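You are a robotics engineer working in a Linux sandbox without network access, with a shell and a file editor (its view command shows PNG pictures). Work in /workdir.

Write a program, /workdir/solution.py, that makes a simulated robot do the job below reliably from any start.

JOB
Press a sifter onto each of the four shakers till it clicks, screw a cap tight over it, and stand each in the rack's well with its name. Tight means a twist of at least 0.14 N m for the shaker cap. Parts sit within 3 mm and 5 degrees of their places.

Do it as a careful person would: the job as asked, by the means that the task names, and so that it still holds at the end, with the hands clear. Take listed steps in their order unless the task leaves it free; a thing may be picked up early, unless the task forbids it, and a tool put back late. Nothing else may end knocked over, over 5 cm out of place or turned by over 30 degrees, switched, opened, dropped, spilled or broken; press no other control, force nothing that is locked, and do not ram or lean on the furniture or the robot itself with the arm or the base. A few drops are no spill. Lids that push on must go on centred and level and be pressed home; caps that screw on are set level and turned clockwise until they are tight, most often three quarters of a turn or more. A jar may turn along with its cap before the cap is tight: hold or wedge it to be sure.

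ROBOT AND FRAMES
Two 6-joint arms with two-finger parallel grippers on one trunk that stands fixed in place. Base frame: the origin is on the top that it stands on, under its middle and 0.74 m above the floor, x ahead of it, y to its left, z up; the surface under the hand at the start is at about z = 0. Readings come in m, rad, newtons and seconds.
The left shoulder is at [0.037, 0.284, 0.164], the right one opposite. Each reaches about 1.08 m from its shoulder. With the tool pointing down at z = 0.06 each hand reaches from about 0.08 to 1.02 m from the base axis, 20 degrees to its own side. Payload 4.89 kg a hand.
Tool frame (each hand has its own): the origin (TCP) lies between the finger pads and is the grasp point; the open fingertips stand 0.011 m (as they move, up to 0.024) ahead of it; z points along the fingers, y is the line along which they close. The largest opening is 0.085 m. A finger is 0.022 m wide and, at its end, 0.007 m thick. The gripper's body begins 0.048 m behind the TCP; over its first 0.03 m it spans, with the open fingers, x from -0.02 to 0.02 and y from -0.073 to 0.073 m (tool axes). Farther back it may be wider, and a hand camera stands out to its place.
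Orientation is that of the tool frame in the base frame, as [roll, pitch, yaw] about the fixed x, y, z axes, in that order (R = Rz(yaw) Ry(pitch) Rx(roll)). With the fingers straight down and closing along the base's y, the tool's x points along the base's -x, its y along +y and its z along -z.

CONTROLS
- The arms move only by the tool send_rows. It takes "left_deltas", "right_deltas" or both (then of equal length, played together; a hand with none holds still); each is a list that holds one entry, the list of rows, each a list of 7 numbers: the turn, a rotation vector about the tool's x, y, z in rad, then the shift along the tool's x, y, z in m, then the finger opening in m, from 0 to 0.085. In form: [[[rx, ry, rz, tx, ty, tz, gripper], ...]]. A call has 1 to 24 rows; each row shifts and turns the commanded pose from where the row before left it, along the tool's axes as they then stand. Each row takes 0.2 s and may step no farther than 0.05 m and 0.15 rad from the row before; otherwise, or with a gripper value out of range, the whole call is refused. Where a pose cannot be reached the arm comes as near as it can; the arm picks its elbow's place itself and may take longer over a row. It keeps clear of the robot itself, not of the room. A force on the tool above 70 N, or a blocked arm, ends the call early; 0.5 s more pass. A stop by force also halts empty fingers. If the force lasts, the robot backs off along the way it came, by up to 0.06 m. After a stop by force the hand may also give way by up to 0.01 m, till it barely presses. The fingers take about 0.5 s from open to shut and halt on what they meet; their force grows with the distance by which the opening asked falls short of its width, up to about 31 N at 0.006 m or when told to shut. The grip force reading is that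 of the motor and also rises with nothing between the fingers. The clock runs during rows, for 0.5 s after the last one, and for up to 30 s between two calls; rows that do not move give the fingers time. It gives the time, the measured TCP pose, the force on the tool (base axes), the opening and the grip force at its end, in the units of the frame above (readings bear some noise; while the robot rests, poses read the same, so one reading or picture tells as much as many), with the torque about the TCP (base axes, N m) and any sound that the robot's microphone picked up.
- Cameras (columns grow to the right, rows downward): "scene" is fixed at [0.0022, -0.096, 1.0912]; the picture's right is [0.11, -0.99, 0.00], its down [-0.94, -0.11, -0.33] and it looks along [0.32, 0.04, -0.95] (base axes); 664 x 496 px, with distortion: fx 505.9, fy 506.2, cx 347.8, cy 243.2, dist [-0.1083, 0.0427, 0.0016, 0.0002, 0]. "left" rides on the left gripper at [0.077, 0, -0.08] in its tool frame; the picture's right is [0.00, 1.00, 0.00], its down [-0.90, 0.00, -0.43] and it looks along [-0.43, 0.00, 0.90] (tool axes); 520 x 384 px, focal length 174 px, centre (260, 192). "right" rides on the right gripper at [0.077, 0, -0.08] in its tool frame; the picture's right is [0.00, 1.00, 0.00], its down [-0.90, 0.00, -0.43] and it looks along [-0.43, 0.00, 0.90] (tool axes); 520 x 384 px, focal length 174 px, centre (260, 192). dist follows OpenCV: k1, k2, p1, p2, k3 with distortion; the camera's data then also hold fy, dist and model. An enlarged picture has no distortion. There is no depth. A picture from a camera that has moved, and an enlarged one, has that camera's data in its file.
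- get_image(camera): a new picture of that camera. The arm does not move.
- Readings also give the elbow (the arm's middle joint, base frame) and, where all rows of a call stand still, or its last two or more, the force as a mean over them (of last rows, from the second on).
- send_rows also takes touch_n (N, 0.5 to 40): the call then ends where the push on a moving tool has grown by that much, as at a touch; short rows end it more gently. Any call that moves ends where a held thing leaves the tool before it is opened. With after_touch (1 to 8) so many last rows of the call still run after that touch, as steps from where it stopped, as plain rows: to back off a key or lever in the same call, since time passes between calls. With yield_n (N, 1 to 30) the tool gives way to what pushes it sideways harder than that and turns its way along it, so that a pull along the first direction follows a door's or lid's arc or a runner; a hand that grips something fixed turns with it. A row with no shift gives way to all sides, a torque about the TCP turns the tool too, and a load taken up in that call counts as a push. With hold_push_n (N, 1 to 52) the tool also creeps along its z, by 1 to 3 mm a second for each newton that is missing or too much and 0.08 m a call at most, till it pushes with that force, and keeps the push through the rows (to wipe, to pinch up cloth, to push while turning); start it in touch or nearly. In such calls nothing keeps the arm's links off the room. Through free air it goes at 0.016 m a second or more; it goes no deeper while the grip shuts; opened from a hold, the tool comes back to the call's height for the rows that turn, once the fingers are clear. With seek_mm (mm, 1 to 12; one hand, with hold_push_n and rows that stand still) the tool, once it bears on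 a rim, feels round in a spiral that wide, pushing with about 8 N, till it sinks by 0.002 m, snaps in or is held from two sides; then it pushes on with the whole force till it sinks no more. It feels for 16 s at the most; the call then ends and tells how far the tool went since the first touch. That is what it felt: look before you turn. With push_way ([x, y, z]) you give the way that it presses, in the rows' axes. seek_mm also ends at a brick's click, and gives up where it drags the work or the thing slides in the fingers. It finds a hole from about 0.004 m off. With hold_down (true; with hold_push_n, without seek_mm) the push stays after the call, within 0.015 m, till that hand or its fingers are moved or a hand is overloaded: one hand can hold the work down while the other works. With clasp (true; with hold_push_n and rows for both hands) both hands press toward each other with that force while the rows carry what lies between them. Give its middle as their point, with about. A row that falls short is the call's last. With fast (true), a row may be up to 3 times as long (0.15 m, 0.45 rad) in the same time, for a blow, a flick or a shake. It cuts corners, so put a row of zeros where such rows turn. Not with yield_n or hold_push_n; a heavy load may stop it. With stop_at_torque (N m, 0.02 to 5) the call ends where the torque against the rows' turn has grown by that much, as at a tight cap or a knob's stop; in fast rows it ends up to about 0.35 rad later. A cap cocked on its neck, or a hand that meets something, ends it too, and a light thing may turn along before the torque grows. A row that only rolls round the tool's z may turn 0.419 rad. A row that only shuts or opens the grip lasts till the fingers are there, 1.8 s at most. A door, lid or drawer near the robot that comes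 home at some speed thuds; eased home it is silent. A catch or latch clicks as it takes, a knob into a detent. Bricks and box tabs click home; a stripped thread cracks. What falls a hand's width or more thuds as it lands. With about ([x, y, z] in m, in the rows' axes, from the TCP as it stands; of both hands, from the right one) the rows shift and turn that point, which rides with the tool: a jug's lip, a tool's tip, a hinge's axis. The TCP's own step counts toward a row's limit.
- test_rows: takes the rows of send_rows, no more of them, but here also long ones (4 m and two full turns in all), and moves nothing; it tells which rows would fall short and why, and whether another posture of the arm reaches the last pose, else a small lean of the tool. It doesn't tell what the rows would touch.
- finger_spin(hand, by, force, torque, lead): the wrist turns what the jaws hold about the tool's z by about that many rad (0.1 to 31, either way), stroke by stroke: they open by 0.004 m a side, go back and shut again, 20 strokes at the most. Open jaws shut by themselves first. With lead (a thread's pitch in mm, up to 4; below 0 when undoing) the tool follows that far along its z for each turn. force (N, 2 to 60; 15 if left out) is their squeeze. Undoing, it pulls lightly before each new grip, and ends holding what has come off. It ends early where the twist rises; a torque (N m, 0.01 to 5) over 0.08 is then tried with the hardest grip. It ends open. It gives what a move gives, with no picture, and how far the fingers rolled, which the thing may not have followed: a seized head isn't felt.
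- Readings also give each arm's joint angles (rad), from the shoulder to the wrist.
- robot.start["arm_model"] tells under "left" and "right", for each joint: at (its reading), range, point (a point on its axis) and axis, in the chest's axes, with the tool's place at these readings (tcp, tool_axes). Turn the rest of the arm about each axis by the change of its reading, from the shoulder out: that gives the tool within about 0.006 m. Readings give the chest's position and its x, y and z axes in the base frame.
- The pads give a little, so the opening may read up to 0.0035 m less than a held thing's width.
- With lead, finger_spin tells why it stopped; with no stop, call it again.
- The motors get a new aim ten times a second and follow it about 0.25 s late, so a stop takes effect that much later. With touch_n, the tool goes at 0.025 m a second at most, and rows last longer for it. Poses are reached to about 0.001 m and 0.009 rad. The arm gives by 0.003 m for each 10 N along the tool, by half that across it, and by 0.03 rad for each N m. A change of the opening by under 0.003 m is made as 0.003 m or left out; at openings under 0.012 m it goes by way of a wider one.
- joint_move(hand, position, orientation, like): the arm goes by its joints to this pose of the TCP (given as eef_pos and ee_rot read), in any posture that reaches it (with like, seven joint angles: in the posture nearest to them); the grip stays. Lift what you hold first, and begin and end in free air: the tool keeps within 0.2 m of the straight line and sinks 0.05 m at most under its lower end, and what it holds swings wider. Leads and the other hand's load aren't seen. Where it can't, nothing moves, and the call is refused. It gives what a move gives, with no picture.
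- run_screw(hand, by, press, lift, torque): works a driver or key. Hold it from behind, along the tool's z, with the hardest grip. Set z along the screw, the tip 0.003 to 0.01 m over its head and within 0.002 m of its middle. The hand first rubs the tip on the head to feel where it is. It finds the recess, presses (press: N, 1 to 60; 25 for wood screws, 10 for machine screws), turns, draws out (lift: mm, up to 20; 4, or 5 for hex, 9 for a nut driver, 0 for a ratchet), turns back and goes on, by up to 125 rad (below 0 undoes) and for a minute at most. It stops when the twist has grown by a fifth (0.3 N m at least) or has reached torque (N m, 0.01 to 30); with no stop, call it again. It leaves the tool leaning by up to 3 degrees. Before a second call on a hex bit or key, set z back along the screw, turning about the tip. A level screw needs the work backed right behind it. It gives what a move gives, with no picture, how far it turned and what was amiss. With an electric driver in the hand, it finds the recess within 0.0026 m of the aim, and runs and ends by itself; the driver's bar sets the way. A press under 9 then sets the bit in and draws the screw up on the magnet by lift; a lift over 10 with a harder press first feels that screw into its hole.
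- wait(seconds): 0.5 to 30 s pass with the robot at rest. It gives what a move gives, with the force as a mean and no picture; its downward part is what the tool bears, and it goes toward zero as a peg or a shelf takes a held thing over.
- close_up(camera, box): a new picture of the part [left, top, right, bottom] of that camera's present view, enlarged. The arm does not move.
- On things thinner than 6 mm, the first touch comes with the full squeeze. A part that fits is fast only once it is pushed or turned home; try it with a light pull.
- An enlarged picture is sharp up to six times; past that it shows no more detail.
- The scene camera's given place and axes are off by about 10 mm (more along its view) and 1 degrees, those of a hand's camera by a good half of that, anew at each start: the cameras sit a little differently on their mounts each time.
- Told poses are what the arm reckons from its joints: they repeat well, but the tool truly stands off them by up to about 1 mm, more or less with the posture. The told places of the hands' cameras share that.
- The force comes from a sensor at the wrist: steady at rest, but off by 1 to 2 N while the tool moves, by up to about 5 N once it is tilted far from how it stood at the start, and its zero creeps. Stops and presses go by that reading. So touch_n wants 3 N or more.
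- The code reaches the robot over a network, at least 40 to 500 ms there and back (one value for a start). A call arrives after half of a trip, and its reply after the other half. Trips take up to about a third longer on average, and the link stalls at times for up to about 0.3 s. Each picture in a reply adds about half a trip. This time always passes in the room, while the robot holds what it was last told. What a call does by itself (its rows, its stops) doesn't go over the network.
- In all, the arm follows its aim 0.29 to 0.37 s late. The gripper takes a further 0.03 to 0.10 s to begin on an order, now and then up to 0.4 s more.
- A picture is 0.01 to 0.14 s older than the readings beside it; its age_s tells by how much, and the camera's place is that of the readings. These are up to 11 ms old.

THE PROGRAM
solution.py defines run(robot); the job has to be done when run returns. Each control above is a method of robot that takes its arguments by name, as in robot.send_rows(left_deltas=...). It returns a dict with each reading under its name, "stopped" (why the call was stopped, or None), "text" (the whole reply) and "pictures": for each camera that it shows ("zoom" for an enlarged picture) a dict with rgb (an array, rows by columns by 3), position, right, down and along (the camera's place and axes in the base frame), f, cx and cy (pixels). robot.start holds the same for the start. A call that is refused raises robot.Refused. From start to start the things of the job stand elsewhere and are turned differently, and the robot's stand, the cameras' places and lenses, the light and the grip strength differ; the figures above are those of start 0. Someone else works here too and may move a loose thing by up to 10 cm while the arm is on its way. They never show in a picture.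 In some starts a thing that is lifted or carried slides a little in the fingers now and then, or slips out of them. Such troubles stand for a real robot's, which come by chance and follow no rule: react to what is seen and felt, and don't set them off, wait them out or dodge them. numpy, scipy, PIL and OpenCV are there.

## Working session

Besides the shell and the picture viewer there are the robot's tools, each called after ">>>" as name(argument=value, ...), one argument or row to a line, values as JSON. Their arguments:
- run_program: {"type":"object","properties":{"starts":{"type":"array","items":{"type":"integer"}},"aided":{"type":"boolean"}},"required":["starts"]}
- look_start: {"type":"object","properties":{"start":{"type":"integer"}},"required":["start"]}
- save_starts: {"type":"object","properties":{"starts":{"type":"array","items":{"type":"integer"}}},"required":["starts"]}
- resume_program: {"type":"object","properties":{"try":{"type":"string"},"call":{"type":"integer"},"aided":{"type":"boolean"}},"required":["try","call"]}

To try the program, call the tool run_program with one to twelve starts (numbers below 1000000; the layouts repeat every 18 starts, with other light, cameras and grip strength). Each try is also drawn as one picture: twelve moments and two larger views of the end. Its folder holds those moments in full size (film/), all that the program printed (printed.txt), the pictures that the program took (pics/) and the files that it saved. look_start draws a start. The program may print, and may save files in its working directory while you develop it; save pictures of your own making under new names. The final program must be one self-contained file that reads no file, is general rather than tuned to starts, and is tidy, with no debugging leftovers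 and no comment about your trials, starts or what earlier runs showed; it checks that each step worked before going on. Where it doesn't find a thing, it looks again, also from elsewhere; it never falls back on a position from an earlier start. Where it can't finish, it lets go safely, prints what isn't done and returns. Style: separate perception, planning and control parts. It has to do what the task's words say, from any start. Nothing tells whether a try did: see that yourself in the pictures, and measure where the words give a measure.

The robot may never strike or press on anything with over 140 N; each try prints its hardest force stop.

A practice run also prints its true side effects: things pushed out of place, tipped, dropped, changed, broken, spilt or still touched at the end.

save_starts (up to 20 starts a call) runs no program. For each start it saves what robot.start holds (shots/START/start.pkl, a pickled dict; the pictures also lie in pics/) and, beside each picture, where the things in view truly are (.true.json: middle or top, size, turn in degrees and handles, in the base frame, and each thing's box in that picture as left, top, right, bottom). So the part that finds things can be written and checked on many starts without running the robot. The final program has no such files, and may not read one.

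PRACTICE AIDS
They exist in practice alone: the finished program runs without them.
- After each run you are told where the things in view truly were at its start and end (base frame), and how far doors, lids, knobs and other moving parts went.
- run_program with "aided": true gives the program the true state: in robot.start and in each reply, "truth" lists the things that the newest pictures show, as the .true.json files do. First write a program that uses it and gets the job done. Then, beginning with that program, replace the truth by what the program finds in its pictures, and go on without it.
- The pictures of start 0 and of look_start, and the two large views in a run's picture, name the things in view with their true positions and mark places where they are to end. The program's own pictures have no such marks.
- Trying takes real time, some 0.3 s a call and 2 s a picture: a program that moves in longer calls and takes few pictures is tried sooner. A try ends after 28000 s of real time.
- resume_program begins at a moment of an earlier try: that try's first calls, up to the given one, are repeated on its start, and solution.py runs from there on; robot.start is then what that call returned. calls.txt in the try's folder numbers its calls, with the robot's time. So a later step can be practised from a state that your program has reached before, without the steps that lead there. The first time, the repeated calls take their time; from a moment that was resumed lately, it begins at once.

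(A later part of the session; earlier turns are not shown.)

```bash
cd /workdir && cat dev/p2b_edges.py
```

```text
def ring(radius, height, count, centre=(0, 0)):
    """Points on a level circle and their tangents, anticlockwise."""
    angle = (np.arange(count) + 0.5) * 2 * math.pi / count
    points = np.column_stack([centre[0] + radius * np.cos(angle), centre[1] + radius * np.sin(angle),
                              np.full(count, height)])
    return np.hstack([points, np.column_stack([-np.sin(angle), np.cos(angle), np.zeros(count)])])


def stroke(start, end, count):
    """Points on a straight line and their tangents."""
    points = np.linspace(start, end, 2 * count + 1)[1::2]
    return np.hstack([points, np.tile(unit(np.subtract(end, start)), (count, 1))])


def rectangle(centre, half, height, count):
    corners = [(centre[0] + x * half[0], centre[1] + y * half[1], height)
               for x, y in ((1, 1), (-1, 1), (-1, -1), (1, -1))]
    return np.vstack([stroke(a, b, count) for a, b in zip(corners, corners[1:] + corners[:1])])


@dataclass
class Shape:
    """How a thing looks, in its own frame, whose origin is the middle of its foot.

    edges: points with tangents on the lines that show in pictures.
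    walls: (low, high, radius) of round walls, whose outline depends on the eye's place.
    solid: (height, radius) corners of the body that hides its own far side.
    printed: like edges, but on a round wall and of use only where that faces the eye.
    """

    edges: np.ndarray
    walls: tuple = ()
    solid: tuple = ()
    printed: np.ndarray = None

    def outline(self, eye):
        lines = [self.edges]
        if self.printed is not None:
            points = self.printed[:, :3]
            lines.append(self.printed[np.sum(unit(points * [1, 1, 0]) * unit(eye - points), 1) > 0.2])
        for low, high, radius in self.walls:
            if np.hypot(*eye[:2]) > 2 * radius:
                for side in (-1, 1):
                    foot = radius * heading(math.atan2(eye[1], eye[0]) + side * math.acos(radius / np.hypot(*eye[:2])))
                    lines.append(stroke(foot + low * UP, foot + high * UP, math.ceil((high - low) / 0.003)))
        lines = np.vstack(lines)
        return lines[self.in_sight(lines[:, :3], eye)]

    def in_sight(self, points, eye):
        if not self.solid:
            return np.ones(points.shape[:-1], bool)
        way = points[..., None, :] + unit(eye - points)[..., None, :] * np.geomspace(0.002, 0.08, 12)[:, None]
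        body = np.interp(way[..., 2], *zip(*self.solid), left=0, right=0)
        return np.all(np.hypot(way[..., 0], way[..., 1]) > body - 0.0002, -1)


def rings(*circles):
    return np.vstack([ring(radius, height, 48) for radius, height in circles])


LABEL = rings((0.022, 0.0205), (0.022, 0.0502), (0.022, 0.0517))
BODY = ((0, 0.022), (0.055, 0.022), (0.061, 0.0185))
HOLES = [np.zeros(3)] + [0.0095 * heading(k * math.pi / 3) for k in range(6)]
TAGS = WELLS - [0.0415, 0, 0]
SHAPES = {
    "shaker": Shape(rings((0.022, 0.0547), (0.0196, 0.064), (0.0168, 0.080), (0.0168, 0.080), (0.0143, 0.080)),
                    ((0.021, 0.054, 0.022), (0.071, 0.079, 0.0168)),
                    (*BODY, (0.068, 0.0185), (0.069, 0.016), (0.0799, 0.016)), LABEL),
    "shaker sifter": Shape(np.vstack([rings((0.022, 0.0547), (0.019, 0.082))]
                                     + [ring(0.0018, 0.082, 8, hole) for hole in HOLES]),
                           ((0.021, 0.054, 0.022),), (*BODY, (0.0819, 0.019)), LABEL),
    "shaker cap": Shape(rings((0.02195, 0.0855), (0.02195, 0.0855), (0.0215, 0.0625)),
                        ((0.021, 0.054, 0.022), (0.064, 0.084, 0.022)), (*BODY, (0.0625, 0.0213), (0.0854, 0.0219)), LABEL),
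    "sifter": Shape(np.vstack([rings((0.019, 0), (0.019, 0.010))] + [ring(0.0018, 0.010, 8, hole) for hole in HOLES]),
                    (), ((0, 0.019), (0.0099, 0.019))),
    "sifter wall": Shape(rings((0.019, 0), (0.019, 0.010)), ((0.001, 0.009, 0.019),), ((0, 0.019), (0.0099, 0.019))),
    "cap": Shape(np.vstack([ring(0.02195, 0.023, 96), ring(0.0215, 0, 48)]), ((0.002, 0.021, 0.022),),
                 ((0, 0.0213), (0.0229, 0.0219))),
    "rack": Shape(np.vstack([ring(0.0238, RACK[2], 40, well) for well in WELLS]
                            + [rectangle(tag, (0.0107, 0.0272), RACK[2], 10) for tag in TAGS])),
    "board": Shape(rectangle((0, 0), (0.125, 0.15), BOARD, 30)),
}


def shape_of(part, holes=True):
    """A part's shape; without the holes round a sifter's middle it looks the same however it is turned."""
    shape = SHAPES[" ".join([part.kind, *part.fitted[-1:]])]
    return shape if holes else replace(shape, edges=shape.edges[np.abs(np.hypot(*shape.edges.T[:2]) - 0.0095) > 0.002])


def displaced(pose, change):
    """The pose shifted, and turned about its own origin, along the base axes."""
    return frame(turn(change[3:]) @ pose[:3, :3], pose[:3, 3] + change[:3])


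def edge_strength(one, two):
    """How much two colours differ, from 0 to 1."""
    contrast = np.linalg.norm(two - one, axis=-1) / (np.linalg.norm(two + one, axis=-1) + 80)
    return contrast / (contrast + 0.10)


def edge_scores(lines, poses, view, width):
    """For each of some poses, the mean strength of the edges within a width of an outline."""
    if not len(lines):
        return np.zeros(len(poses))
    pixels, ahead = (view.project(carried(poses, points)) for points in (lines[:, :3], lines[:, :3] + 1e-4 * lines[:, 3:]))
    half = width * view.focal / np.linalg.norm(poses[:, :3, 3].mean(0) - view.eye)
    normal = unit(ahead - pixels + 1e-9)[..., ::-1] * [half, -half]
    smooth, shown = cv2.GaussianBlur(view.rgb, (0, 0), half / 3), view.shows(pixels)
    strength = edge_strength(sample(smooth, pixels + normal), sample(smooth, pixels - normal))
    return np.sum(shown * strength, 1) / (shown.sum(1) + 10)


def edge_profiles(shape, pose, view, offsets):
    """Edge strength across each visible point of the outline, and how the pose moves that point across it."""
    lens = view.pose
    lines = shape.outline(apply(np.linalg.inv(pose), lens[:3, 3]))
    points = apply(pose, lines[:, :3])
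    pixels = view.project(points)
    along = view.project(points + 1e-4 * lines[:, 3:] @ pose[:3, :3].T) - pixels
    keep = view.shows(pixels) & (np.linalg.norm(along, axis=1) > 1e-6)
    if not keep.any():
        return np.empty((0, len(offsets))), np.empty((0, 6))
    points, pixels, along = points[keep], pixels[keep], unit(along[keep])
    normal = along[:, ::-1] * [1, -1]
    scale = view.focal / ((points - lens[:3, 3]) @ lens[:3, 2])[:, None]
    half = np.maximum((offsets[1] - offsets[0]) * scale, 0.9)
    spots = [pixels[:, None] + normal[:, None] * (offsets * scale + side * half)[..., None] for side in (-1, 1)]
    one, two = (np.mean([sample(view.rgb, spot + aside * along[:, None]) for aside in (-1.3, 0, 1.3)], 0)
                for spot in spots)
    pull = np.column_stack([normal, -np.sum(normal * (pixels - view.middle), 1) / view.focal]) @ lens[:3, :3].T
    return edge_strength(one, two), np.hstack([pull, np.cross(points - pose[:3, 3], pull)])


def leeway(shift, rise=0.0, tilt=0.0, spin=0.0):
    """The ways in which a pose may be off, as rows of likely size."""
    return np.diag([shift, shift, rise, tilt, tilt, spin])


def fit(shape, pose, views, ways, reach=0.004):
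    """Move a pose till the shape's edges lie on those in the pictures; gives it and the edges' strength.

    The first two of the ways are searched all over, as far as reach.
    """
    total = np.zeros(len(ways))
    for width in [None, *np.geomspace(max(reach / 4, 0.0006), 0.0003, 5)]:
        offsets = np.linspace(-1, 1, 41) * (1.5 * reach if width is None else 3.5 * width)
        strength, motion = map(np.vstack, zip(*(edge_profiles(shape, pose, view, offsets) for view in views)))
        if len(strength) < 15:
            return pose, 0.0
        motion, step = motion @ ways.T, np.zeros(len(ways))
        if width is None:
            grid = np.stack(np.meshgrid(*[np.linspace(-reach, reach, 25)] * 2), -1).reshape(-1, 2)
            grid /= np.linalg.norm(ways[:2, :3], axis=1)
            cells = np.rint((grid @ motion[:, :2].T - offsets[0]) / (offsets[1] - offsets[0])).astype(int)
            step[:2] = grid[strength[np.arange(len(strength)), np.clip(cells, 0, 40)].sum(1).argmax()]
        else:
            for _ in range(8):
                belief = strength ** 3 * np.exp(-0.5 * ((offsets - (motion @ step)[:, None]) / width) ** 2)
                mass = belief.sum(1) + 1e-9
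                weight = mass / (mass + 0.3) / (4 * width) ** 2
                step = np.linalg.solve(motion.T * weight @ motion + np.eye(len(ways)),
                                       motion.T * weight @ (belief @ offsets / mass) - total)
        total += step
        pose = displaced(pose, step @ ways)
    return pose, float(strength[:, 18:23].max(1).mean())
```

```bash
cd /workdir && cat dev/p2c_find.py
```

```text
def patch(points, normal=UP):
    points = np.asarray(points)[:, :3]
    return np.hstack([points, np.broadcast_to(normal, points.shape)])


def band(radius, *heights):
    points = np.vstack([ring(radius, height, 12) for height in heights])
    return patch(points, unit(points[:, :3] * [1, 1, 0]))


def disc(height, *radii, centre=(0, 0)):
    return patch(np.vstack([ring(radius, height, 8, centre) for radius in radii]))


def looks_of(part):
    """The patches of a part's surface, each with its tint and its weight."""
    if part.kind == "sifter":
        return [(disc(0.010, 0.004, 0.009), "holes", 1), (disc(0.010, 0.0135, 0.017), "white", 1)]
    if part.kind == "cap":
        return [(disc(0.023, 0.007, 0.014, 0.020), "dark", 1)]
    label, filling = COLOURS[part.name]
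    head = (band(0.018, 0.065, 0.076), "white", 1)
    if "cap" in part.fitted:
        head = (np.vstack([band(0.0225, 0.068, 0.080), disc(0.0855, 0.005, 0.010, 0.015, 0.019)]), "dark", 0.7)
    return [(band(0.021, 0.007, 0.017), filling, 0.5), (band(0.022, 0.024, 0.030, 0.047), label, 1), head]


TAG_PATCHES = [patch(rectangle(tag, (0.008, 0.024), RACK[2], 2)) for tag in TAGS]
RACK_LOOKS = ([(tag, "tag", 1) for tag in TAG_PATCHES]
              + [(disc(RACK[2], 0.008, 0.017, centre=well), "well", 1) for well in WELLS])
BOARD_LOOKS = [(patch(rectangle((0, 0), (0.117, 0.142), BOARD, 8)), "board", 1),
               (patch(rectangle((0, 0), (0.137, 0.162), 0, 8)), "wood", 1)]
PANEL = turn([0, LEAFLET_LEAN, 0])
LEAFLET_LOOKS = [(patch(np.vstack([stroke((0, -0.205, 0.005), (0, 0.205, 0.005), 16)]
                                  + [stroke((0, y, 0), (0, y, 0.12), 6) for y in (-0.205, 0.205)])[:, :3] @ PANEL.T),
                  "white", 1),
                 (patch(np.vstack([stroke((-0.008, -0.205, 0), (-0.008, 0.205, 0), 16)]
                                  + [stroke((0, y, 0), (0.04, y, 0), 4) for y in (-0.235, 0.235)])), "wood", 0.5)]


def match(looks, poses, views):
    """For each pose, how well the pictures show the patches' tints there (0 to 1)."""
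    result = np.zeros(len(poses))
    for surface, tint, importance in looks:
        points = carried(poses, surface)
        normals = np.einsum("nij,pj->npi", poses[:, :3, :3], surface[:, 3:])
        hits, seen = np.zeros(len(poses)), np.full(len(poses), 0.01 * len(surface))
        for view in views:
            if view.shows(view.project(points[::23])).any():
                pixels = view.project(points)
                weight = np.maximum(np.sum(normals * unit(view.eye - points), -1) - 0.15, 0) * view.shows(pixels)
                hits += np.sum(weight * likeness(sample(view.tone, pixels), tint), 1)
                seen += weight.sum(1)
        result += importance * np.log(hits / seen + 0.02)
    return np.exp(result / sum(importance for _, _, importance in looks))


def scatter(poses, shift, steps, spins=(0,)):
    """Copies of poses, shifted over a level grid and turned about the vertical."""
    line = np.linspace(-shift, shift, steps)
    shifts = np.array(list(itertools.product(line, line, [0])))
    spun = np.array([frame(turn(UP * spin) @ pose[:3, :3], pose[:3, 3]) for pose in poses for spin in spins])
    result = np.repeat(spun, len(shifts), 0)
    result[:, :3, 3] += np.tile(shifts, (len(spun), 1))
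    return result


def best_match(looks, poses, views, step, spin=0.0):
    """The best of the poses, improved on two finer grids, and its match."""
    for _ in range(3):
        scores = match(looks, poses, views)
        best = poses[scores.argmax()]
        poses = scatter([best], step * 0.7, 5, (-spin / 2, 0, spin / 2) if spin else (0,))
        step, spin = step / 2, spin / 2
    return best, scores.max()


def blobs(views, world, tint, height, area, apart=0.025, most=12, margin=-0.03):
    """Places at a height above the table where patches of a tint show, the largest first."""
    found = []
    for view in views:
        ground = view.at_height(view.cells, height)
        mask = (likeness(sample(view.tone, view.cells), tint) > 0.5) & ~view.hidden & world.on_table(ground, margin)
        labels, count = ndimage.label(mask, np.ones((3, 3)))
        cell = (4 * (view.eye[2] - height) / view.focal) ** 2
        for index in np.flatnonzero(np.bincount(labels.ravel(), minlength=1)[1:] * cell > area) + 1:
            found.append((np.sum(labels == index) * cell, np.median(ground[labels == index], 0) * [1, 1, 0]))
    places = []
    for _, place in sorted(found, key=lambda blob: -blob[0]):
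        if all(np.linalg.norm(place - other) > apart for other in places):
            places.append(place)
    return places[:most]


def find_leaflet(views):
    starts = [frame(position=(x, y, 0)) for x in np.arange(0.38, 0.62, 0.008) for y in np.arange(-0.26, 0.26, 0.02)]
    pose, score = best_match(LEAFLET_LOOKS, scatter(starts, 0, 1, np.linspace(-0.12, 0.12, 7)), views, 0.015, 0.04)
    return leaflet_box(pose) if score > 0.3 else None


def regions(views, tints, area):
    """The connected stretches of the table's plane that show the tints, each as its points, largest first."""
    points = np.stack(np.meshgrid(np.arange(-0.2, 0.9, 0.005), np.arange(-0.9, 0.9, 0.005), [0]), -1)[:, :, 0]
    hits, seen = np.zeros(points.shape[:2]), np.zeros(points.shape[:2])
    for view in views:
        pixels = view.project(points)
        tone, shown = sample(view.tone, pixels), view.shows(pixels)
        hits += shown * np.max([likeness(tone, tint) for tint in tints], 0)
        seen += shown
    labels, count = ndimage.label(ndimage.binary_opening(hits > 0.3 * seen + 0.1, iterations=2))
    stretches = [points[labels == index + 1] for index in range(count)]
    return sorted((stretch for stretch in stretches if len(stretch) * 0.005 ** 2 > area), key=len, reverse=True)


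def find_table(views):
    """The near, far, right and left edges of the table's top, or None."""
    for top in regions(views, ("wood", "board"), 0.3):
        return (*np.percentile(top[:, 0], [0.3, 99.8]), *np.percentile(top[:, 1], [0.2, 99.8]))
    return None


def find_boards(views):
    boards = []
    for stretch in regions(views, ("board",), 0.015):
        starts = scatter([frame(position=stretch.mean(0))], 0.075, 11, np.arange(18) * math.pi / 18)
        pose, score = best_match(BOARD_LOOKS, starts, views, 0.015, math.pi / 18)
        if score > 0.45 and all(board.outside(pose[:3, 3]) > 0 for board in boards):
            pose, _ = fit(SHAPES["board"], pose, views, leeway(0.005, spin=0.03), 0.008)
            boards.append(Box(pose, np.array([0.25, 0.30, BOARD])))
    return boards


def tag_looks(names):
    """The rack's tags in an order, but for the brown one, which hardly differs from the rack's wood."""
    return [(tag, COLOURS[name][0], 1) for tag, name in zip(TAG_PATCHES, names) if COLOURS[name][0] != "brown"]


def find_rack(views, world):
    """The rack's pose or None. Once its wells have names, it is known by its tags alone."""
    looks = tag_looks(world.wells) or RACK_LOOKS
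    starts = [frame(turn(UP * yaw), place - turn(UP * yaw) @ (tag * [1, 1, 0]))
              for place in blobs(views, world, "tag", RACK[2], 0.0002, most=10)
              for tag in TAGS for yaw in np.arange(48) * math.pi / 24]
    if not starts:
        return None
    pose, score = best_match(looks, np.array(starts), views, 0.015, math.pi / 24)
    return pose if score > 0.25 else None


def name_wells(views, rack):
    """The names of the wells in their order; none if the tags don't show clearly."""
    orders = {names: match(tag_looks(names), rack[None], views)[0] for names in itertools.permutations(COLOURS)}
    names = max(orders, key=orders.get)
    return names if orders[names] > 0.3 else ()


def calibrate(camera, views, rack):
    """Correct a camera's place from views of the rack, the near ones first; gives the misfit that remains."""
    marks = np.vstack([WELLS, TAGS])

    def misfits(change):
        camera.error = change[:6]
        points = apply(displaced(rack, np.array([change[6], change[7], 0, 0, 0, change[8]])), marks)
        return np.concatenate([((view.project(points) - pixels) / view.focal * view.eye[2])[shown].ravel()
                               for view, pixels, shown in sightings])

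    for reach, highest, ways in ((0.016, 0.32, leeway(0.01, 0.008, 0.015, 0.05)), (0.008, 1, leeway(0.004, 0.003, 0.008, 0.02)),
                                 (0.003, 1, leeway(0.002, 0.002, 0.005, 0.01))):
        sightings = []
        for view in (view for view in views if view.eye[2] < highest):
            pose, strength = fit(SHAPES["rack"], rack, [view], ways, reach)
            pixels = view.project(apply(pose, marks))
            if strength > 0.15 and view.shows(pixels).sum() >= 4:
                sightings.append((view, pixels, view.shows(pixels)))
        if len(sightings) < 2:
            return math.inf
        start = np.append(camera.error, [0, 0, 0])
        for loss in ("soft_l1", "cauchy"):
            start = least_squares(lambda change: np.append(misfits(change) / 0.0004, change[:6] / ([0.01] * 3 + [0.02] * 3)),
                                  start, loss=loss, x_scale=0.01).x
        misfit = np.percentile(np.abs(misfits(start)), 75)
        rack = displaced(rack, np.array([start[6], start[7], 0, 0, 0, start[8]]))
    return misfit if len(sightings) >= 4 else math.inf


def hide_part(views, part):
    corners = np.vstack([ring(part.radius + 0.003, height, 12)[:, :3]
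                         for height in (0, np.linalg.norm(part.top - part.foot) + 0.001)])
    for view in views:
        view.hide(apply(part.pose, corners))


def set_down(part, axis, ground, eye):
    """The part turned to an axis and moved along the line of sight till it touches the ground."""
    height = ground + part.height / 2 * abs(axis[2]) + part.radius * math.hypot(*axis[:2])
    centre = part.centre + (eye - part.centre) * (height - part.centre[2]) / (eye[2] - part.centre[2])
    return replace(part, centre=centre, axis=axis)


def fit_part(part, views, ways, reach):
    """The best fit of a part near where it is, and its edges' strength. A sifter's holes show only when it is upright."""
    tries = [(shape_of(part), 0, 1.0)]
    if "sifter" in (part.kind, *part.fitted[-1:]):
        tries = [(shape_of(part), spin, 1.0) for spin in np.arange(4) * math.pi / 12]
    if part.kind == "sifter":
        tries = [(SHAPES["sifter wall"], 0, 0.85)] + tries * (not part.lying)
    ways, results = np.vstack([ways, [0, 0, 0, *(0.3 * part.axis)]]), []
    for shape, spin, trust in tries:
        pose, strength = fit(shape, part.pose @ frame(turn(UP * spin)), views, ways, reach)
        results.append((part.placed(pose), trust * strength))
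    return max(results, key=lambda result: result[1])


def resting_axes(part, thorough):
    """The ways in which a part may rest, and how far each is trusted; if thorough, discs may stand on edge too."""
    if thorough and part.kind != "shaker":
        return [(UP, 1.0)] + [(heading(yaw), 0.85) for yaw in np.arange(8) * math.pi / 8]
    return [(way * unit(part.axis * [1, 1, 0]), 1.0) for way in (1, -1)] if part.lying else [(UP, 1.0)]


def level_fits(part, views, world, eye, reach, thorough):
    """Fits of a part that rests level on the table or a board."""
    near_edge = abs(world.off_boards(part.centre)) < part.radius + 0.012
    grounds = (0, BOARD) if near_edge else (world.ground(part.centre),)
    for (axis, trust), ground in itertools.product(resting_axes(part, thorough), grounds):
        ways = leeway(0.004) if axis[2] else leeway(0.004, 0.001, 0.02, 0.15)
        level, strength = fit_part(set_down(part, axis, ground, eye), views, ways, reach)
        clear = world.off_boards(level.centre)
        stable = clear < 0.003 if ground else clear > part.radius - 0.003
        yield level, trust * strength * (1 if stable else 0.8)


def leaning_fits(part, views, world, eye, reach):
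    """Fits of an upright part that leans on a board's edge."""
    edge = world.off_boards(part.centre)
    if abs(edge) < part.radius + 0.012:
        away = unit([world.off_boards(part.centre + step) - edge for step in np.eye(3) * 1e-4])
        for tilt in (0.26, 0.42):
            start = set_down(part, UP * math.cos(tilt) + away * math.sin(tilt), 0, eye)
            leaning, strength = fit_part(start, views, leeway(0.004, 0.002, 0.08), reach)
            if leaning.tilt > 0.15 and -0.008 < world.off_boards(leaning.centre) < part.radius + 0.008:
                yield set_down(leaning, leaning.axis, 0, eye), 0.95 * strength


def propped_fits(shaker, views, world, eye, reach):
    """Fits of a lying shaker with one end up on something; seen end on, too little of it shows to tell."""
    for (axis, _), slope in itertools.product(resting_axes(shaker, False), (-0.7, -0.45, -0.2, 0.2, 0.45, 0.7)):
        start = set_down(shaker, axis * math.cos(slope) + UP * math.sin(slope), 0, eye)
        propped, strength = fit_part(start, views, leeway(0.004, 0.003, 0.08, 0.15), reach)
        end_on = all(abs(propped.axis @ unit(view.eye - propped.centre)) > 0.8 for view in views)
        if propped.lying and abs(propped.axis[2]) > 0.06 and world.props(propped) and not end_on:
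            yield propped, 0.88 * strength


def measure(part, views, world, reach, thorough):
    """A part's exact pose and the strength of its edges."""
    views = [view for view in views if view.shows(view.project(part.centre))]
    if not views:
        return part, 0.0
    eye = views[0].eye if len(views) == 1 else part.centre + UP
    tilted_fits = propped_fits if part.kind == "shaker" and part.lying else leaning_fits
    return max(*level_fits(part, views, world, eye, reach, thorough), *tilted_fits(part, views, world, eye, reach),
               (part, 0.0), key=lambda result: result[1])


def shows_inside(part, view):
    """Whether a sifter or cap has its open side toward the eye: then the inner edge of its wall shows."""
    rim = ring(1, 0, 96)[:, :3]
    squarely = np.abs(rim @ unit(apply(np.linalg.inv(part.pose), view.eye))) < 0.6
    wall, within = (edge_scores(ring(BORE[part.kind] - inset, part.height, 96)[squarely], part.pose[None], view, 0.0005)[0]
                    for inset in (0, 0.004))
    return bool(wall - within > 0.07)


def peaks(scores, count):
    """The flat indices of the highest local peaks of a grid of scores."""
    return np.argsort(-np.where(scores == ndimage.maximum_filter(scores, 3), scores, 0).ravel())[:count]


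def inspect(part, view, world):
    """A part as one close picture shows it on the table, where it was or pushed aside, and the strength of its edges."""
    poses = scatter([part.pose], 0.03, 41)
    lines = shape_of(part, holes=False).outline(apply(np.linalg.inv(part.pose), view.eye))
    scores = edge_scores(lines, poses, view, 0.001) * (np.linalg.norm(poses[:, :3, 3] - part.foot, axis=1) < 0.03)
    results = [measure(part, [view], world, reach, thorough=True) for reach in (0.008, 0.025)]
    results += [measure(part.placed(pose), [view], world, 0.003, thorough=False)
                for pose in poses[peaks(scores.reshape(41, 41), 6)]]
    found, strength = max(results, key=lambda result: result[1])
    return replace(found, flipped=part.kind != "shaker" and not found.lying and shows_inside(found, view)), strength


def measure_held(part, view, tool):
    """The pose of a held part in the tool frame and the strength of its edges.

    The part can slide along the pads and swing between them; it counts as slid only where that fits clearly better.
    A bare shaker's glass shows too little to tell a swing from a slide.
    """
    def fitted(pose, spread):
        for _ in range(2):
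            pose, strength = fit(shape, pose, [view], axes * np.array(spread)[:, None], 0.0012)
        return pose, strength

    axes = np.kron(np.eye(2), tool[:3, :3].T)[[0, 2, 1, 3, 4, 5]]
    shape, known = shape_of(part, holes=False), tool @ part.pose
    lines = shape.outline(apply(np.linalg.inv(known), view.eye))
    slides = np.linspace(-0.012, 0.012, 25)
    glass = part.kind == "shaker" and "cap" not in part.fitted
    swings = [0] if glass else np.linspace(-0.2, 0.2, 15 if part.kind == "shaker" else 7)
    poses = np.array([frame(turn([0, swing, 0]), part.centre) @ shifted(part.pose, -part.centre) for swing in swings])
    poses = np.repeat(poses, len(slides) ** 2, 0)
    poses[:, :3, 3] += np.tile(list(itertools.product(slides, [0], slides)), (len(swings), 1))
    scores = edge_scores(lines, tool @ poses, view, 0.0007).reshape(len(swings), len(slides), -1)
    results = [fitted(known, (0.0008, 0.0002, 0.0004, 0.004, 0.012, 0.004))]
    results += [fitted(pose, (0.002, 0.002, 0.0007, 0.008, 0.008 if glass else 0.05, 0.008))
                for pose in (known, *tool @ poses[peaks(scores, 8)])]
    scores = edge_scores(lines, np.array([pose for pose, _ in results]), view, 0.0004)
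    scores -= [0.2 * angle_between(pose[:3, 2], known[:3, 2]) + 0.03 * (index > 0) for index, (pose, _) in enumerate(results)]
    pose, strength = results[scores.argmax()]
    return part.placed(np.linalg.inv(tool) @ pose), strength


def find_shaker(views, world, shaker):
    """Where a shaker with a given name and fittings stands or lies, and how well it matches."""
    looks, results = looks_of(shaker), [(None, 0.0)]
    for place in blobs(views, world, COLOURS[shaker.name][0], 0.04, 0.00004, most=5):
        ground = UP * world.ground(place)
        standing = scatter([frame(position=place + ground)], 0.036, 13)
        standing[:, 2, 3] = world.ground(standing[:, :3, 3])
        results.append(best_match(looks, standing, views, 0.006))
        lying = [Part("shaker", place + ground + UP * shaker.radius, heading(yaw)).pose
                 for yaw in np.arange(24) * math.pi / 12]
        results.append(best_match(looks, scatter(lying, 0.016, 5), views, 0.008, math.pi / 12))
    pose, score = max(results, key=lambda result: result[1])
    return (shaker.placed(pose) if score else None), score


def in_the_open(part, world, others):
    """Whether there is room on the table for a sifter or cap where it seems to be."""
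    return (world.on_table(part.centre) and world.leaflet[0].distance(part.centre) > 0.005
            and world.rack.outside(part.centre) > 0.003
            and all(np.linalg.norm(part.centre - other.centre) > 0.03 for other in others))


def match_near(looks, models, place, views, world):
    """The best match of one of some sifters or caps on the ground near a place, and its score."""
    starts = scatter([shifted(model.pose, place) for model in models], 0.025, 11)
    starts[:, 2, 3] += world.ground(starts[:, :3, 3])
    pose, score = best_match(looks, starts, views, 0.005)
    return models[0].placed(pose), score


def find_discs(views, world, kind):
    """The sifters or the caps that their colours show, the clearest first."""
    model, found = Part(kind, UP * HEIGHT[kind] / 2, UP), []
    tint, area = ("dark", 0.0003) if kind == "cap" else ("holes", 0.00008)
    for _ in range(2):
        results = [match_near(looks_of(model), [model], place, views, world)
                   for place in blobs(views, world, tint, model.height + BOARD / 2, area, apart=0.015)]
        for part, score in sorted(results, key=lambda result: -result[1]):
            if score > 0.4 and in_the_open(part, world, found):
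                found.append(part)
                hide_part(views, part)
    return found


def find_strays(views, world, kinds):
    """Sifters or caps that stand on edge or lie in glare: colourless patches whose edges fit one of the kinds."""
    found = []
    for place in blobs(views, world, "plain", 0.025, 0.00015, most=16, margin=0.04):
        fits = [(None, 0.0)]
        for kind in kinds:
            radius, height = RADIUS[kind], HEIGHT[kind]
            looks = [(np.vstack([band(radius, 0.2 * height, 0.8 * height), disc(height, 0.8 * radius)]), "plain", 1)]
            on_edge = [Part(kind, UP * radius, heading(yaw)) for yaw in np.arange(12) * math.pi / 6]
            part, score = match_near(looks, [Part(kind, UP * height / 2, UP), *on_edge], place, views, world)
            if score > 0.4 and in_the_open(part, world, found):
                fits.append(measure(part, views, world, 0.012, thorough=True))
        part, strength = max(fits, key=lambda result: result[1])
        if strength > 0.25:
            found.append(part)
            hide_part(views, part)
    return found


def find_racked(views, world, shaker):
    """The shaker as it stands in its well, if its cap shows there and no other shaker's label; else None."""
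    part = shaker.standing(world.well(shaker.name))
    scores = {name: match([(band(0.022, 0.029, 0.047), label, 1)], part.pose[None], views)[0]
              for name, (label, _) in COLOURS.items()}
    lid = match([(disc(part.height + sum(RISE.values()), 0.007, 0.014, 0.019), "dark", 1)], part.pose[None], views)[0]
    return part if lid > 0.4 and scores[shaker.name] > max(scores.values()) - 0.06 else None


def lacking(parts, shakers):
    """The kinds of fitting of which there are fewer among the parts than the shakers need."""
    return [kind for kind in RISE
            if sum(part.kind == kind for part in parts) < sum(kind not in shaker.fitted for shaker in shakers)]


def find_parts(views, world, shakers, held, thorough):
    """All the shakers, caps and sifters that the pictures show on the table; if thorough, also those that look unusual."""
    sought = [shaker for shaker in shakers if all(part.name != shaker.name for part in held)]
    racked = [part for part in (find_racked(views, world, shaker) for shaker in sought if "cap" in shaker.fitted) if part]
    for view in views:
        view.hide(world.rack.corners(0.002))
    for part in racked:
        hide_part(views, part)
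    loose = []
    guesses = [(find_shaker(views, world, shaker), shaker) for shaker in sought
               if all(part.name != shaker.name for part in racked)]
    for (part, score), shaker in sorted(guesses, key=lambda guess: -guess[0][1]):
        if part and any(np.linalg.norm(part.centre - other.centre) < 0.04 for other in loose):
            part, score = find_shaker(views, world, shaker)
        if score > 0.12:
            loose.append(part)
            hide_part(views, part)
    loose += find_discs(views, world, "cap") + find_discs(views, world, "sifter")
    if thorough:
        loose += find_strays(views, world, lacking(loose + held, shakers))
    for view in views:
        view.unmask()
    measured = [measure(part, views, world, 0.012, thorough) for part in loose]
    return racked + [part for part, strength in measured if part.kind == "shaker" or strength > 0.2]
```

```bash
cd /workdir && cat dev/shots.py dev/t_cal.py dev/x_log.py; cat dev/build.sh; ls runs | tail -14
```

```text
import sys; sys.path.insert(0,'/workdir/dev')
from lab import *
def shots(d):
    D=pickle.load(open(f'runs/{d}/shots.pkl','rb')); cams={s:Camera(**c) for s,c in D['cams'].items()}
    out={}
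    for e in D['shots']:
        e['held']=e['held'] and Part(**{k:x for k,x in e['held'].items() if k!='flipped'}); e['cam']=cams[e['side']]; out[e['n']]=e
    return out
def view_of(e):
    t=e['told']; pic=dict(right=t[:3,0],down=t[:3,1],along=t[:3,2],position=t[:3,3],f=e['f'],cx=e['mid'][0]+.5,cy=e['mid'][1]+.5,rgb=cv2.imdecode(e['png'],1))
    return View(pic,e['cam'],e['body'].astype(float))
def overlay(v,part,k=2,col=(255,0,255),im=None):
    shape=SHAPES[" ".join([part.kind,*part.fitted[-1:]])]; pose=part.pose
    pts=apply(pose,shape.outline(apply(np.linalg.inv(pose),v.eye))[:,:3]); pts=pts[v.shows(v.project(pts))]
    return draw(v,pts,col,im,k)
def gamma(v,g=.55):
    v.rgb=255*(v.rgb/255)**g; return v
def save(ims,cols,w=760,name='view/a.png'):
    rows=[np.hstack([cv2.resize(i,(w,int(w*ims[0].shape[0]/ims[0].shape[1])),interpolation=cv2.INTER_AREA) for i in (ims[k:k+cols]+[np.zeros_like(ims[0])]*cols)[:cols]]) for k in range(0,len(ims),cols)]
    cv2.imwrite(name,np.vstack(rows)[...,::-1])
# offline: true camera errors from flat sifters and caps with known places
import sys; sys.path.insert(0,'/workdir/dev')
from lab import *
cal={}
for d in DIRS:
    log,things,cams=getset(d,False)
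    tl={tuple(t['centre']):t for t in things}
    for s in SIDES:
        obs=[]
        for e in log:
            if e['side']!=s: continue
            v=e['view']
            if e['tag'][0]=='part': ts=[tl[e['tag'][2]]]
            elif e['tag'][0]=='tile': ts=things
            else: continue
            for t in ts:
                if t['name'] not in('sifter','shaker cap') or t['tilt']>1: continue
                p=tpart(t)
                if not v.shows(v.project(p.top)): continue
                sl=np.array([[*(v.pose[:3,0]*.005),0,0,0],[*(v.pose[:3,1]*.005),0,0,0],[0,0,0,0,0,.3]])
                best=max((fit(SHAPES[p.kind],frame(turn(UP*a),p.foot),[v],sl,0.012) for a in ((0,.26,.52,.78) if p.kind=='sifter' else (0,))),key=lambda r:r[1])
                if best[1]>0.35: obs.append((v,p.top,v.project(apply(best[0],[0,0,p.height])),e['tag'][0]))
        def res(x):
            cams[s].error=x
            return np.concatenate([(v.project(X)-u)/v.focal*((X-v.eye)@v.pose[:3,2])*1000 for v,X,u,_ in obs]+[x*[100,100,100,30,30,30]])
        r=least_squares(res,np.zeros(6),loss='cauchy',f_scale=0.7,x_scale=0.01)
        e=np.abs(r.fun[:-6]); cal[d,s]=r.x
        print(d[5:],s,len(obs),(r.x[:3]*1000).round(1),np.degrees(r.x[3:]).round(2),'med %.2f p90 %.2f'%(np.median(e),np.percentile(e,90)))
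pickle.dump(cal,open('dev/cal.pkl','wb'))


# ---- dev logging (not part of the final program) ----
import pickle, time, traceback
DEV = {"n": 0, "truth": [], "pics": 0, "shots": []}
def _mm(v): return np.round(np.asarray(v) * 1000, 1).tolist()
_CALLS = open("moves.txt", "w"); _LOG = open("log.txt", "w"); _print = print
def print(*a, **k):
    _print(*a, file=_LOG, flush=True)
    if not str(a[0]).startswith("  ["): _print(str(a[0])[:110])
def _say(*a): print(f"  [{DEV['n']} t{DEV.get('t', 0):.0f}]", *a)
def _true(part):
    name = {"sifter": "sifter", "cap": "shaker cap"}.get(part.kind, part.label)
    c = [t for t in DEV["truth"] if t["name"] == name]
    if not c: return ""
    t = min(c, key=lambda t: np.linalg.norm(part.centre - t["centre"]))
    return f"err {_mm(part.centre - t['centre'])} tilt {math.degrees(part.tilt):.1f}/{t['tilt']}"
def _wrap(cls, name, after=None, before=None):
    old = getattr(cls, name)
    def new(self, *a, **k):
        if before: before(self, *a, **k)
        r = old(self, *a, **k)
        if after: after(self, r, *a, **k)
        return r
    setattr(cls, name, new)
def _call(self, r, control, **k):
    DEV["n"] += 1; DEV["t"] = r.get("time_s", DEV.get("t", 0))
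    if r["pictures"]:
        DEV["truth"] = r.get("truth", []); DEV["pics"] += 1
    odd = [l for l in r["text"].splitlines() if l.startswith("heard") or (l.startswith("stopped") and "as much as was asked" not in l)]
    if "left_eef_pos" in r and control != "close_up":
        for s in SIDES:
            rows = k.get(s + "_deltas")
            if rows: _print(DEV["n"], DEV["t"], s, len(rows[0]), "sum", np.sum(rows[0], 0)[:6].round(4).tolist(), rows[0][-1][6], {a: b for a, b in k.items() if "deltas" not in a}, "->",
                            *[r[s + "_" + n] for n in ("eef_pos", "ee_rot", "ft_force", "wrist_torque", "finger_gap")], file=_CALLS, flush=True)
    if odd: _say("!", " | ".join(odd)[:260])
_wrap(Link, "call", _call)
def _shot(self, view, arm, box, near=False):
    DEV["shots"].append(dict(n=DEV["n"], side=arm.side, png=cv2.imencode(".png", view.rgb.astype(np.uint8))[1], told=view.told, f=view.focal, mid=view.middle,
                             body=view.body.astype(np.float32), tool=arm.pose, held=arm.held and vars(arm.held), truth=DEV["truth"]))
_wrap(Eyes, "shot", _shot)
def _logfn(name, show):
    old = globals()[name]
    def new(*a, **k):
        r = old(*a, **k); show(r, *a, **k); return r
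    globals()[name] = new
def _meas(r, part, views, *a, **k): DEV["s"] = max(DEV.get("s", 0), r[1])
_logfn("measure", _meas)
_logfn("measure_held", lambda r, part, view, tool: _say(f"held {part.label} s{r[1]:.2f} at {_mm(r[0].centre)} moved {_mm(r[0].centre - part.centre)} lean {np.degrees(r[0].axis[:2]).round(1).tolist()}", _true(r[0].moved(tool))))
_logfn("calibrate", lambda r, cam, views, rack: _say("cal", _mm(cam.error[:3]), np.degrees(cam.error[3:]).round(2).tolist(), "misfit", _mm(r), len(views)))
_wrap(Eyes, "sees", lambda s, r, arm, part: _say(f"sees {part.label} s{DEV['s']:.2f}", r and f"{'FLIPPED ' * r.flipped}{_mm(r.centre)} shift {np.linalg.norm(r.centre - part.centre) * 1000:.1f} {_true(r)}"), lambda s, *a: DEV.update(s=0))
def _rack(s, r, arm):
    t = [t for t in DEV["truth"] if t["name"] == "shaker rack"]
    _say("rack", _mm(s.world.rack.pose[:2, 3]), t and f"err {_mm(s.world.rack.pose[:2, 3] - t[0]['centre'][:2])}")
_wrap(Eyes, "check_rack", _rack)
_wrap(Survey, "read", lambda s, r, views, shakers, th: _say("survey", r, "T" * th, len(views), f"boards {len(s.world.boards)} table {s.world.far:.2f} {s.world.left:.2f}", " ".join(f"{p.label[:3]}{'L' * p.lying}{'W' * bool(p.name and s.world.in_well(p))}({p.centre[0]:.3f},{p.centre[1]:.3f})" for p in s.world.parts), f"cpu {time.process_time():.0f}"))
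_wrap(Arm, "touch", lambda s, r, *a: _say("touch", r, s.held and f"{s.held.label} foot {_mm(s.load.foot)}", "F", s.reading("ft_force").tolist()))
def _bring(s, r, foot): _say("bring", _mm(foot), "left", _mm(s.load.foot - foot), "calls", DEV["n"] - DEV["b"], f"tilt {math.degrees(s.load.tilt):.1f}", "W", s.wrench.tolist())
_wrap(Arm, "bring", _bring, lambda *a: DEV.update(b=DEV["n"]))
_wrap(Arm, "rest", lambda s, r, *a, **k: None)
_wrap(Arm, "seize", lambda s, r, part: _say(f"seize {s.side} {part.label} gap {s.gap} gf {s.reading('gripper_force')} lean {angle_between(s.held.axis, -UP):.2f}"))
_wrap(Arm, "screw", lambda s, r, angle, *a, **k: _say(f"screw {angle:.2f} stop {bool(r)} wound {s.wound:.2f} top {_mm(s.load.top)} F {s.reading('ft_force').tolist()} Tz {s.reading('wrist_torque')[2]}"))
_wrap(Job, "press", lambda s, r, arm, d: _say("press", r, "F", arm.reading("ft_force").tolist(), "tcp", _mm(arm.pose[2, 3])))
def _check(self, *a):
    robot, self.link.robot = self.link.robot, None
    start = self.link.last
    pickle.dump(self, open(f"state_{DEV['n']}.pkl", "wb")) if DEV.get("keep") else None
    self.link.robot = robot
for _n in ("assemble", "press_sifter", "start_cap", "tighten", "stand_in_well", "round"):
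    _wrap(Job, _n, None, (lambda n: lambda s, *a: _say("==", n, *[getattr(x, "label", getattr(x, "side", x)) for x in a]))(_n))
_round = Job.round
def _safe(self):
    try: return _round(self)
    except Trouble: raise
    except Exception:
        print("Trace " + traceback.format_exc()); raise
Job.round = _safe
def run(robot):
    job = Job(robot)
    try:
        job.run()
    except Exception:
        print(traceback.format_exc())
    finally:
        _say("end pics", DEV["pics"], "cpu", round(time.process_time()))
        pickle.dump(dict(shots=DEV["shots"], cams={s: vars(c) for s, c in job.eyes.cameras.items()}), open("shots.pkl", "wb"))
#!/bin/bash
# usage: build.sh [extra files appended after the parts]
cd /workdir
cat dev/p0_head.py dev/p1_model.py dev/p2a_view.py dev/p2b_edges.py dev/p2c_find.py dev/p3_plan.py dev/p3b_choose.py dev/p4_control.py $(ls dev/p4b_eyes.py dev/p5*.py 2>/dev/null) "$@" > solution.py
python3 -m py_compile solution.py && wc -l solution.py
028_start92
028_start93
029_start100
029_start101
029_start102
029_start103
029_start104
029_start105
029_start94
029_start95
029_start96
029_start97
029_start98
029_start99
```

```bash
cd /workdir && cat dev/p3_plan.py
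```

```text
# ============================================================================
# Planning
# ============================================================================

SKYLINE = 0.105
SELF_MARGIN = 0.036
BASE_MARGIN = 0.031
POLE_MARGIN = 0.018
HANDS_MARGIN = 0.012
SHOULDER_UNDERSIDE = 0.085
SHOULDER_SWEEP = 0.21
LINK_SAMPLES = [(link, share) for link, count in ((2, 3), (3, 7), (4, 3), (5, 9), (6, 3), (7, 3), (8, 3))
                for share in np.linspace(0, 1, count)]


def segment_distance(points, ends):
    """Distances from points (n, p, 3) to segments (n or 1, s, 2, 3), as (n, p, s)."""
    start, span = ends[:, None, :, 0], ends[:, None, :, 1] - ends[:, None, :, 0]
    offset = points[:, :, None] - start
    share = np.clip(np.sum(offset * span, -1) / np.sum(span * span, -1), 0, 1)
    return np.linalg.norm(offset - share[..., None] * span, axis=-1)


def part_distance(points, part):
    offset = points - (part.foot + part.top) / 2
    along = offset @ part.axis
    radial = np.linalg.norm(offset - along[..., None] * part.axis, axis=-1) - part.radius
    axial = np.abs(along) - np.linalg.norm(part.top - part.foot) / 2
    return np.hypot(np.maximum(radial, 0), np.maximum(axial, 0)) + np.minimum(np.maximum(radial, axial), 0)


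@dataclass
class Stance:
    """An arm as the planner sees it; held is a part in the tool frame."""

    side: str
    joints: np.ndarray
    gap: float
    held: Part = None

    def but(self, **changes):
        return replace(self, **changes)


class Planner:
    """Collision checks and paths."""

    def __init__(self, kinematics, world):
        self.kinematics, self.world = kinematics, world

    def room(self, arm, joints, other=None, ignore=(), floor=0.0):
        """Room to spare, beyond the margins, for each row of joint angles of one arm."""
        joints = np.atleast_2d(joints)
        result = np.full(len(joints), -1.0)
        low, high = self.swing_range(arm)
        valid = np.flatnonzero((joints[:, 0] >= low) & (joints[:, 0] <= high))
        for chunk in np.array_split(valid, 1 + len(valid) // 400):
            if len(chunk):
                result[chunk] = self._room(arm, joints[chunk], other, ignore, floor)
        return result

    def hinders(self, part, sides=SIDES):
        """Whether a part stands so near an arm's base, and so high, that the shoulder housing can sweep it."""
        return part.top[2] > SHOULDER_UNDERSIDE and any(
            np.linalg.norm((part.top - self.kinematics[side].base)[:2]) < SHOULDER_SWEEP for side in sides)

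    def swing_range(self, arm):
        """How far the arm may swing before its shoulder housing meets a shaker that stands near its base."""
        kinematics, now = self.kinematics[arm.side], arm.joints[0]
        low, high = -math.pi, math.pi
        for part in self.world.parts:
            if self.hinders(part, [arm.side]):
                x, y, _ = (part.top - kinematics.base) * kinematics.mirror
                over, half = math.atan2(-x, y), math.atan2(0.05, math.hypot(x, y))
                if over < now:
                    low = max(low, min(over + half, now - 0.02))
                else:
                    high = min(high, max(over - half, now + 0.02))
        return low, high

    def _room(self, arm, joints, other, ignore, floor):
        world, radii = self.world, Kinematics.LINK_RADII
        poses, links = self.kinematics[arm.side].forward(joints)
        hand = hand_spheres(arm.gap)
        load = arm.held.spheres() if arm.held else np.empty((0, 4))
        link, share = (np.array(column) for column in zip(*LINK_SAMPLES))
        limb = links[:, link, 0] + share[:, None] * (links[:, link, 1] - links[:, link, 0])
        points = np.concatenate([carried(poses, hand), limb, carried(poses, load)], 1)
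        size = np.concatenate([hand[:, 3], radii[link], load[:, 3]])
        is_hand = np.arange(len(size)) < len(hand)
        is_load = np.arange(len(size)) >= len(size) - len(load)
        is_limb = ~is_hand & ~is_load
        fine = size < 0.01
        moving = np.concatenate([np.ones(len(hand), bool), link >= 5, np.ones(len(load), bool)])
        margin = np.where(fine, 0.003, np.where(is_limb, 0.018, 0.007))
        ground = np.where(fine, 0.0, margin) - 0.003 * is_load

        rooms = [points[:, moving, 2] - floor - (size + ground)[moving],
                 np.min(world.walls - points[..., :2], -1) - size - margin]
        rooms += [board.distance(points) - size - ground for board in world.boards]
        for box in world.leaflet:
            rooms.append(box.distance(points) - size - margin - 0.005)
        if world.rack and world.rack not in ignore:
            rooms.append(world.rack.distance(points) - size - margin)
        if floor < SKYLINE:
            rooms += [part_distance(points, part) - size - margin for part in world.parts if part not in ignore]

        def guard(for_hand):
            return size + np.select([is_load, is_hand], [0.012, for_hand], SELF_MARGIN)

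        rooms.append((segment_distance(points, POLE[None]) - POLE_RADII).min(-1) - guard(POLE_MARGIN))
        own = segment_distance(points, links[:, :6]) - radii[:6]
        wrist = np.concatenate([np.zeros(len(hand), bool), link >= 6, np.zeros(len(load), bool)])
        rooms.append((own[:, :, :4].min(-1) - guard(BASE_MARGIN))[:, wrist | ~is_limb])
        rooms.append((own[:, :, 4:].min(-1) - size - 0.02)[:, ~is_limb])
        if other:
            pose, its_links = self.kinematics[other.side].forward(other.joints)
            rooms.append((segment_distance(points, its_links) - radii).min(-1) - guard(SELF_MARGIN))
            its_hand = np.vstack([hand_spheres(other.gap)] + ([other.held.spheres()] if other.held else []))
            apart = np.linalg.norm(points[:, :, None] - carried(pose, its_hand)[:, None], axis=-1) - its_hand[:, 3]
            rooms.append((apart.min(-1) - size - np.where(is_limb, SELF_MARGIN, HANDS_MARGIN))[:, ~is_load])
        return np.min([room.min(1) for room in rooms], axis=0)

    def fits(self, part, ignore):
        """Whether a part could be at its place without being in anything else."""
        world, (points, size) = self.world, np.hsplit(part.spheres(), [3])
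        posts = np.array([[kinematics.base * [1, 1, 0], kinematics.base] for kinematics in self.kinematics.values()] + [POLE[0]])
        gaps = [box.distance(points) for box in (world.rack, *world.leaflet, *world.boards)]
        gaps += [part_distance(points, other) for other in world.parts if other not in ignore]
        gaps += [np.min(segment_distance(points[None], posts[None])[0] - [*Kinematics.LINK_RADII[[0, 0]], POLE_RADII[0]], 1)]
        return world.on_table(part.centre) and np.min(gaps - size.T) > -0.003

    def hand(self, arm):
        """Spheres that cover a hand, with some to spare."""
        hand = hand_spheres(arm.gap)
        return np.column_stack([carried(self.kinematics[arm.side].forward(arm.joints)[0], hand)[0], hand[:, 3] + 0.002])

    def body(self, arm):
        """Spheres that cover an arm and the pole, with some to spare."""
        links = self.kinematics[arm.side].forward(arm.joints)[1][0]
        spheres = [self.hand(arm), [(*(links[0, 1] + 0.055 * heading(yaw)), 0.028) for yaw in np.arange(12) * math.pi / 6]]
        for (start, end), radius in zip(np.vstack([links[1:], POLE]), np.append(Kinematics.LINK_RADII[1:], POLE_RADII)):
            count = 2 + int(np.linalg.norm(end - start) / 0.03)
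            spheres.append(np.column_stack([np.linspace(start, end, count), np.full(count, radius + 0.01)]))
        return np.vstack(spheres)

    def solve(self, side, poses):
        return self.kinematics[side].inverse(poses)

    def line_room(self, arm, start, end, **checks):
        """Least room along a straight move of the tool."""
        joints = self.solve(arm.side, np.concatenate([start[None], between(start, end)]))
        if np.isnan(joints).any() or np.abs(np.diff(joints, axis=0)).max() > 0.4:
            return -1.0
        return self.room(arm, joints, **checks).min()

    def way_out(self, arm, pose, other, ignore=(), least=0.02):
        """The pose above the skyline to which the tool can go straight from this one, or None."""
        ways = [-pose[:3, 2], unit(UP - pose[:3, 2]), UP]
        for way in ways[::-1] if arm.held else ways:
            if way[2] > 0.3:
                poses = np.array([shifted(pose, way * back) for back in np.arange(least, 0.28, 0.01)])
                free = self.room(arm, self.solve(arm.side, poses), other, floor=SKYLINE) > 0.005
                start = shifted(pose, way * (0.015 if arm.held else 0))
                if free.any() and self.line_room(arm, start, poses[free.argmax()], other=other, ignore=ignore) >= 0:
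                    return poses[free.argmax()]
        return None

    def route(self, arm, goal, other, floor=SKYLINE):
        """Tool poses along a free way from the arm's joints to the goal's, or None."""
        kinematics = self.kinematics[arm.side]
        ends = np.array([arm.joints, goal])
        least = min(0.0, self.room(arm, ends, other, floor=floor).min() - 0.002)
        nodes = ends
        for attempt in range(2):
            if attempt:
                vias = self._vias(arm.side, ends)
                nodes = np.vstack([ends, vias[self.room(arm, vias, other, floor=floor) > 0.01]])
            lengths = np.linalg.norm((nodes[:, None] - nodes) * [1, 1, 0.7, 0.3, 0.3, 0.1], axis=-1) + 0.05
            checked = {}
            while len(checked) < 700:
                cost, previous = dijkstra(lengths, indices=1, return_predecessors=True)
                if not np.isfinite(cost[0]):
                    break
                chain = [0]
                while chain[-1] != 1:
                    chain.append(previous[chain[-1]])
                edges = list(zip(chain, chain[1:]))
                for a, b in edges:
                    if (a, b) not in checked:
                        count = 2 + int(np.abs((nodes[a] - nodes[b]) * [40, 40, 30, 15, 15, 10]).max())
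                        checked[a, b] = np.linspace(nodes[a], nodes[b], count)
                        if self.room(arm, checked[a, b], other, floor=floor).min() < least:
                            lengths[a, b] = lengths[b, a] = 0
                            break
                else:
                    return kinematics.forward(np.vstack([checked[edge] for edge in edges]))[0]
        return None

    def _vias(self, side, ends):
        """Postures to pass through: the wrist set as on the direct way, at other reaches and heights."""
        kinematics, vias = self.kinematics[side], []
        for share, swing in ((0, 0), (0.5, 0), (1, 0), (0, 0.4), (1, 0.4), (0, -0.4), (1, -0.4)):
            joints = ends[0] + share * (ends[1] - ends[0]) + [swing, 0, 0, 0, 0, 0]
            pose = kinematics.forward(joints)[0][0]
            outward = heading(joints[0]) * kinematics.mirror
            reach = (pose[:3, 3] - kinematics.base) @ outward
            for out, height in itertools.product((reach, 0.25, 0.33, 0.42), (pose[2, 3], 0.2, 0.28, 0.36, 0.44)):
                vias.append(shifted(pose, outward * (out - reach) + UP * (height - pose[2, 3])))
        return np.unique(self.solve(side, np.array(vias)).round(3), axis=0)
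```

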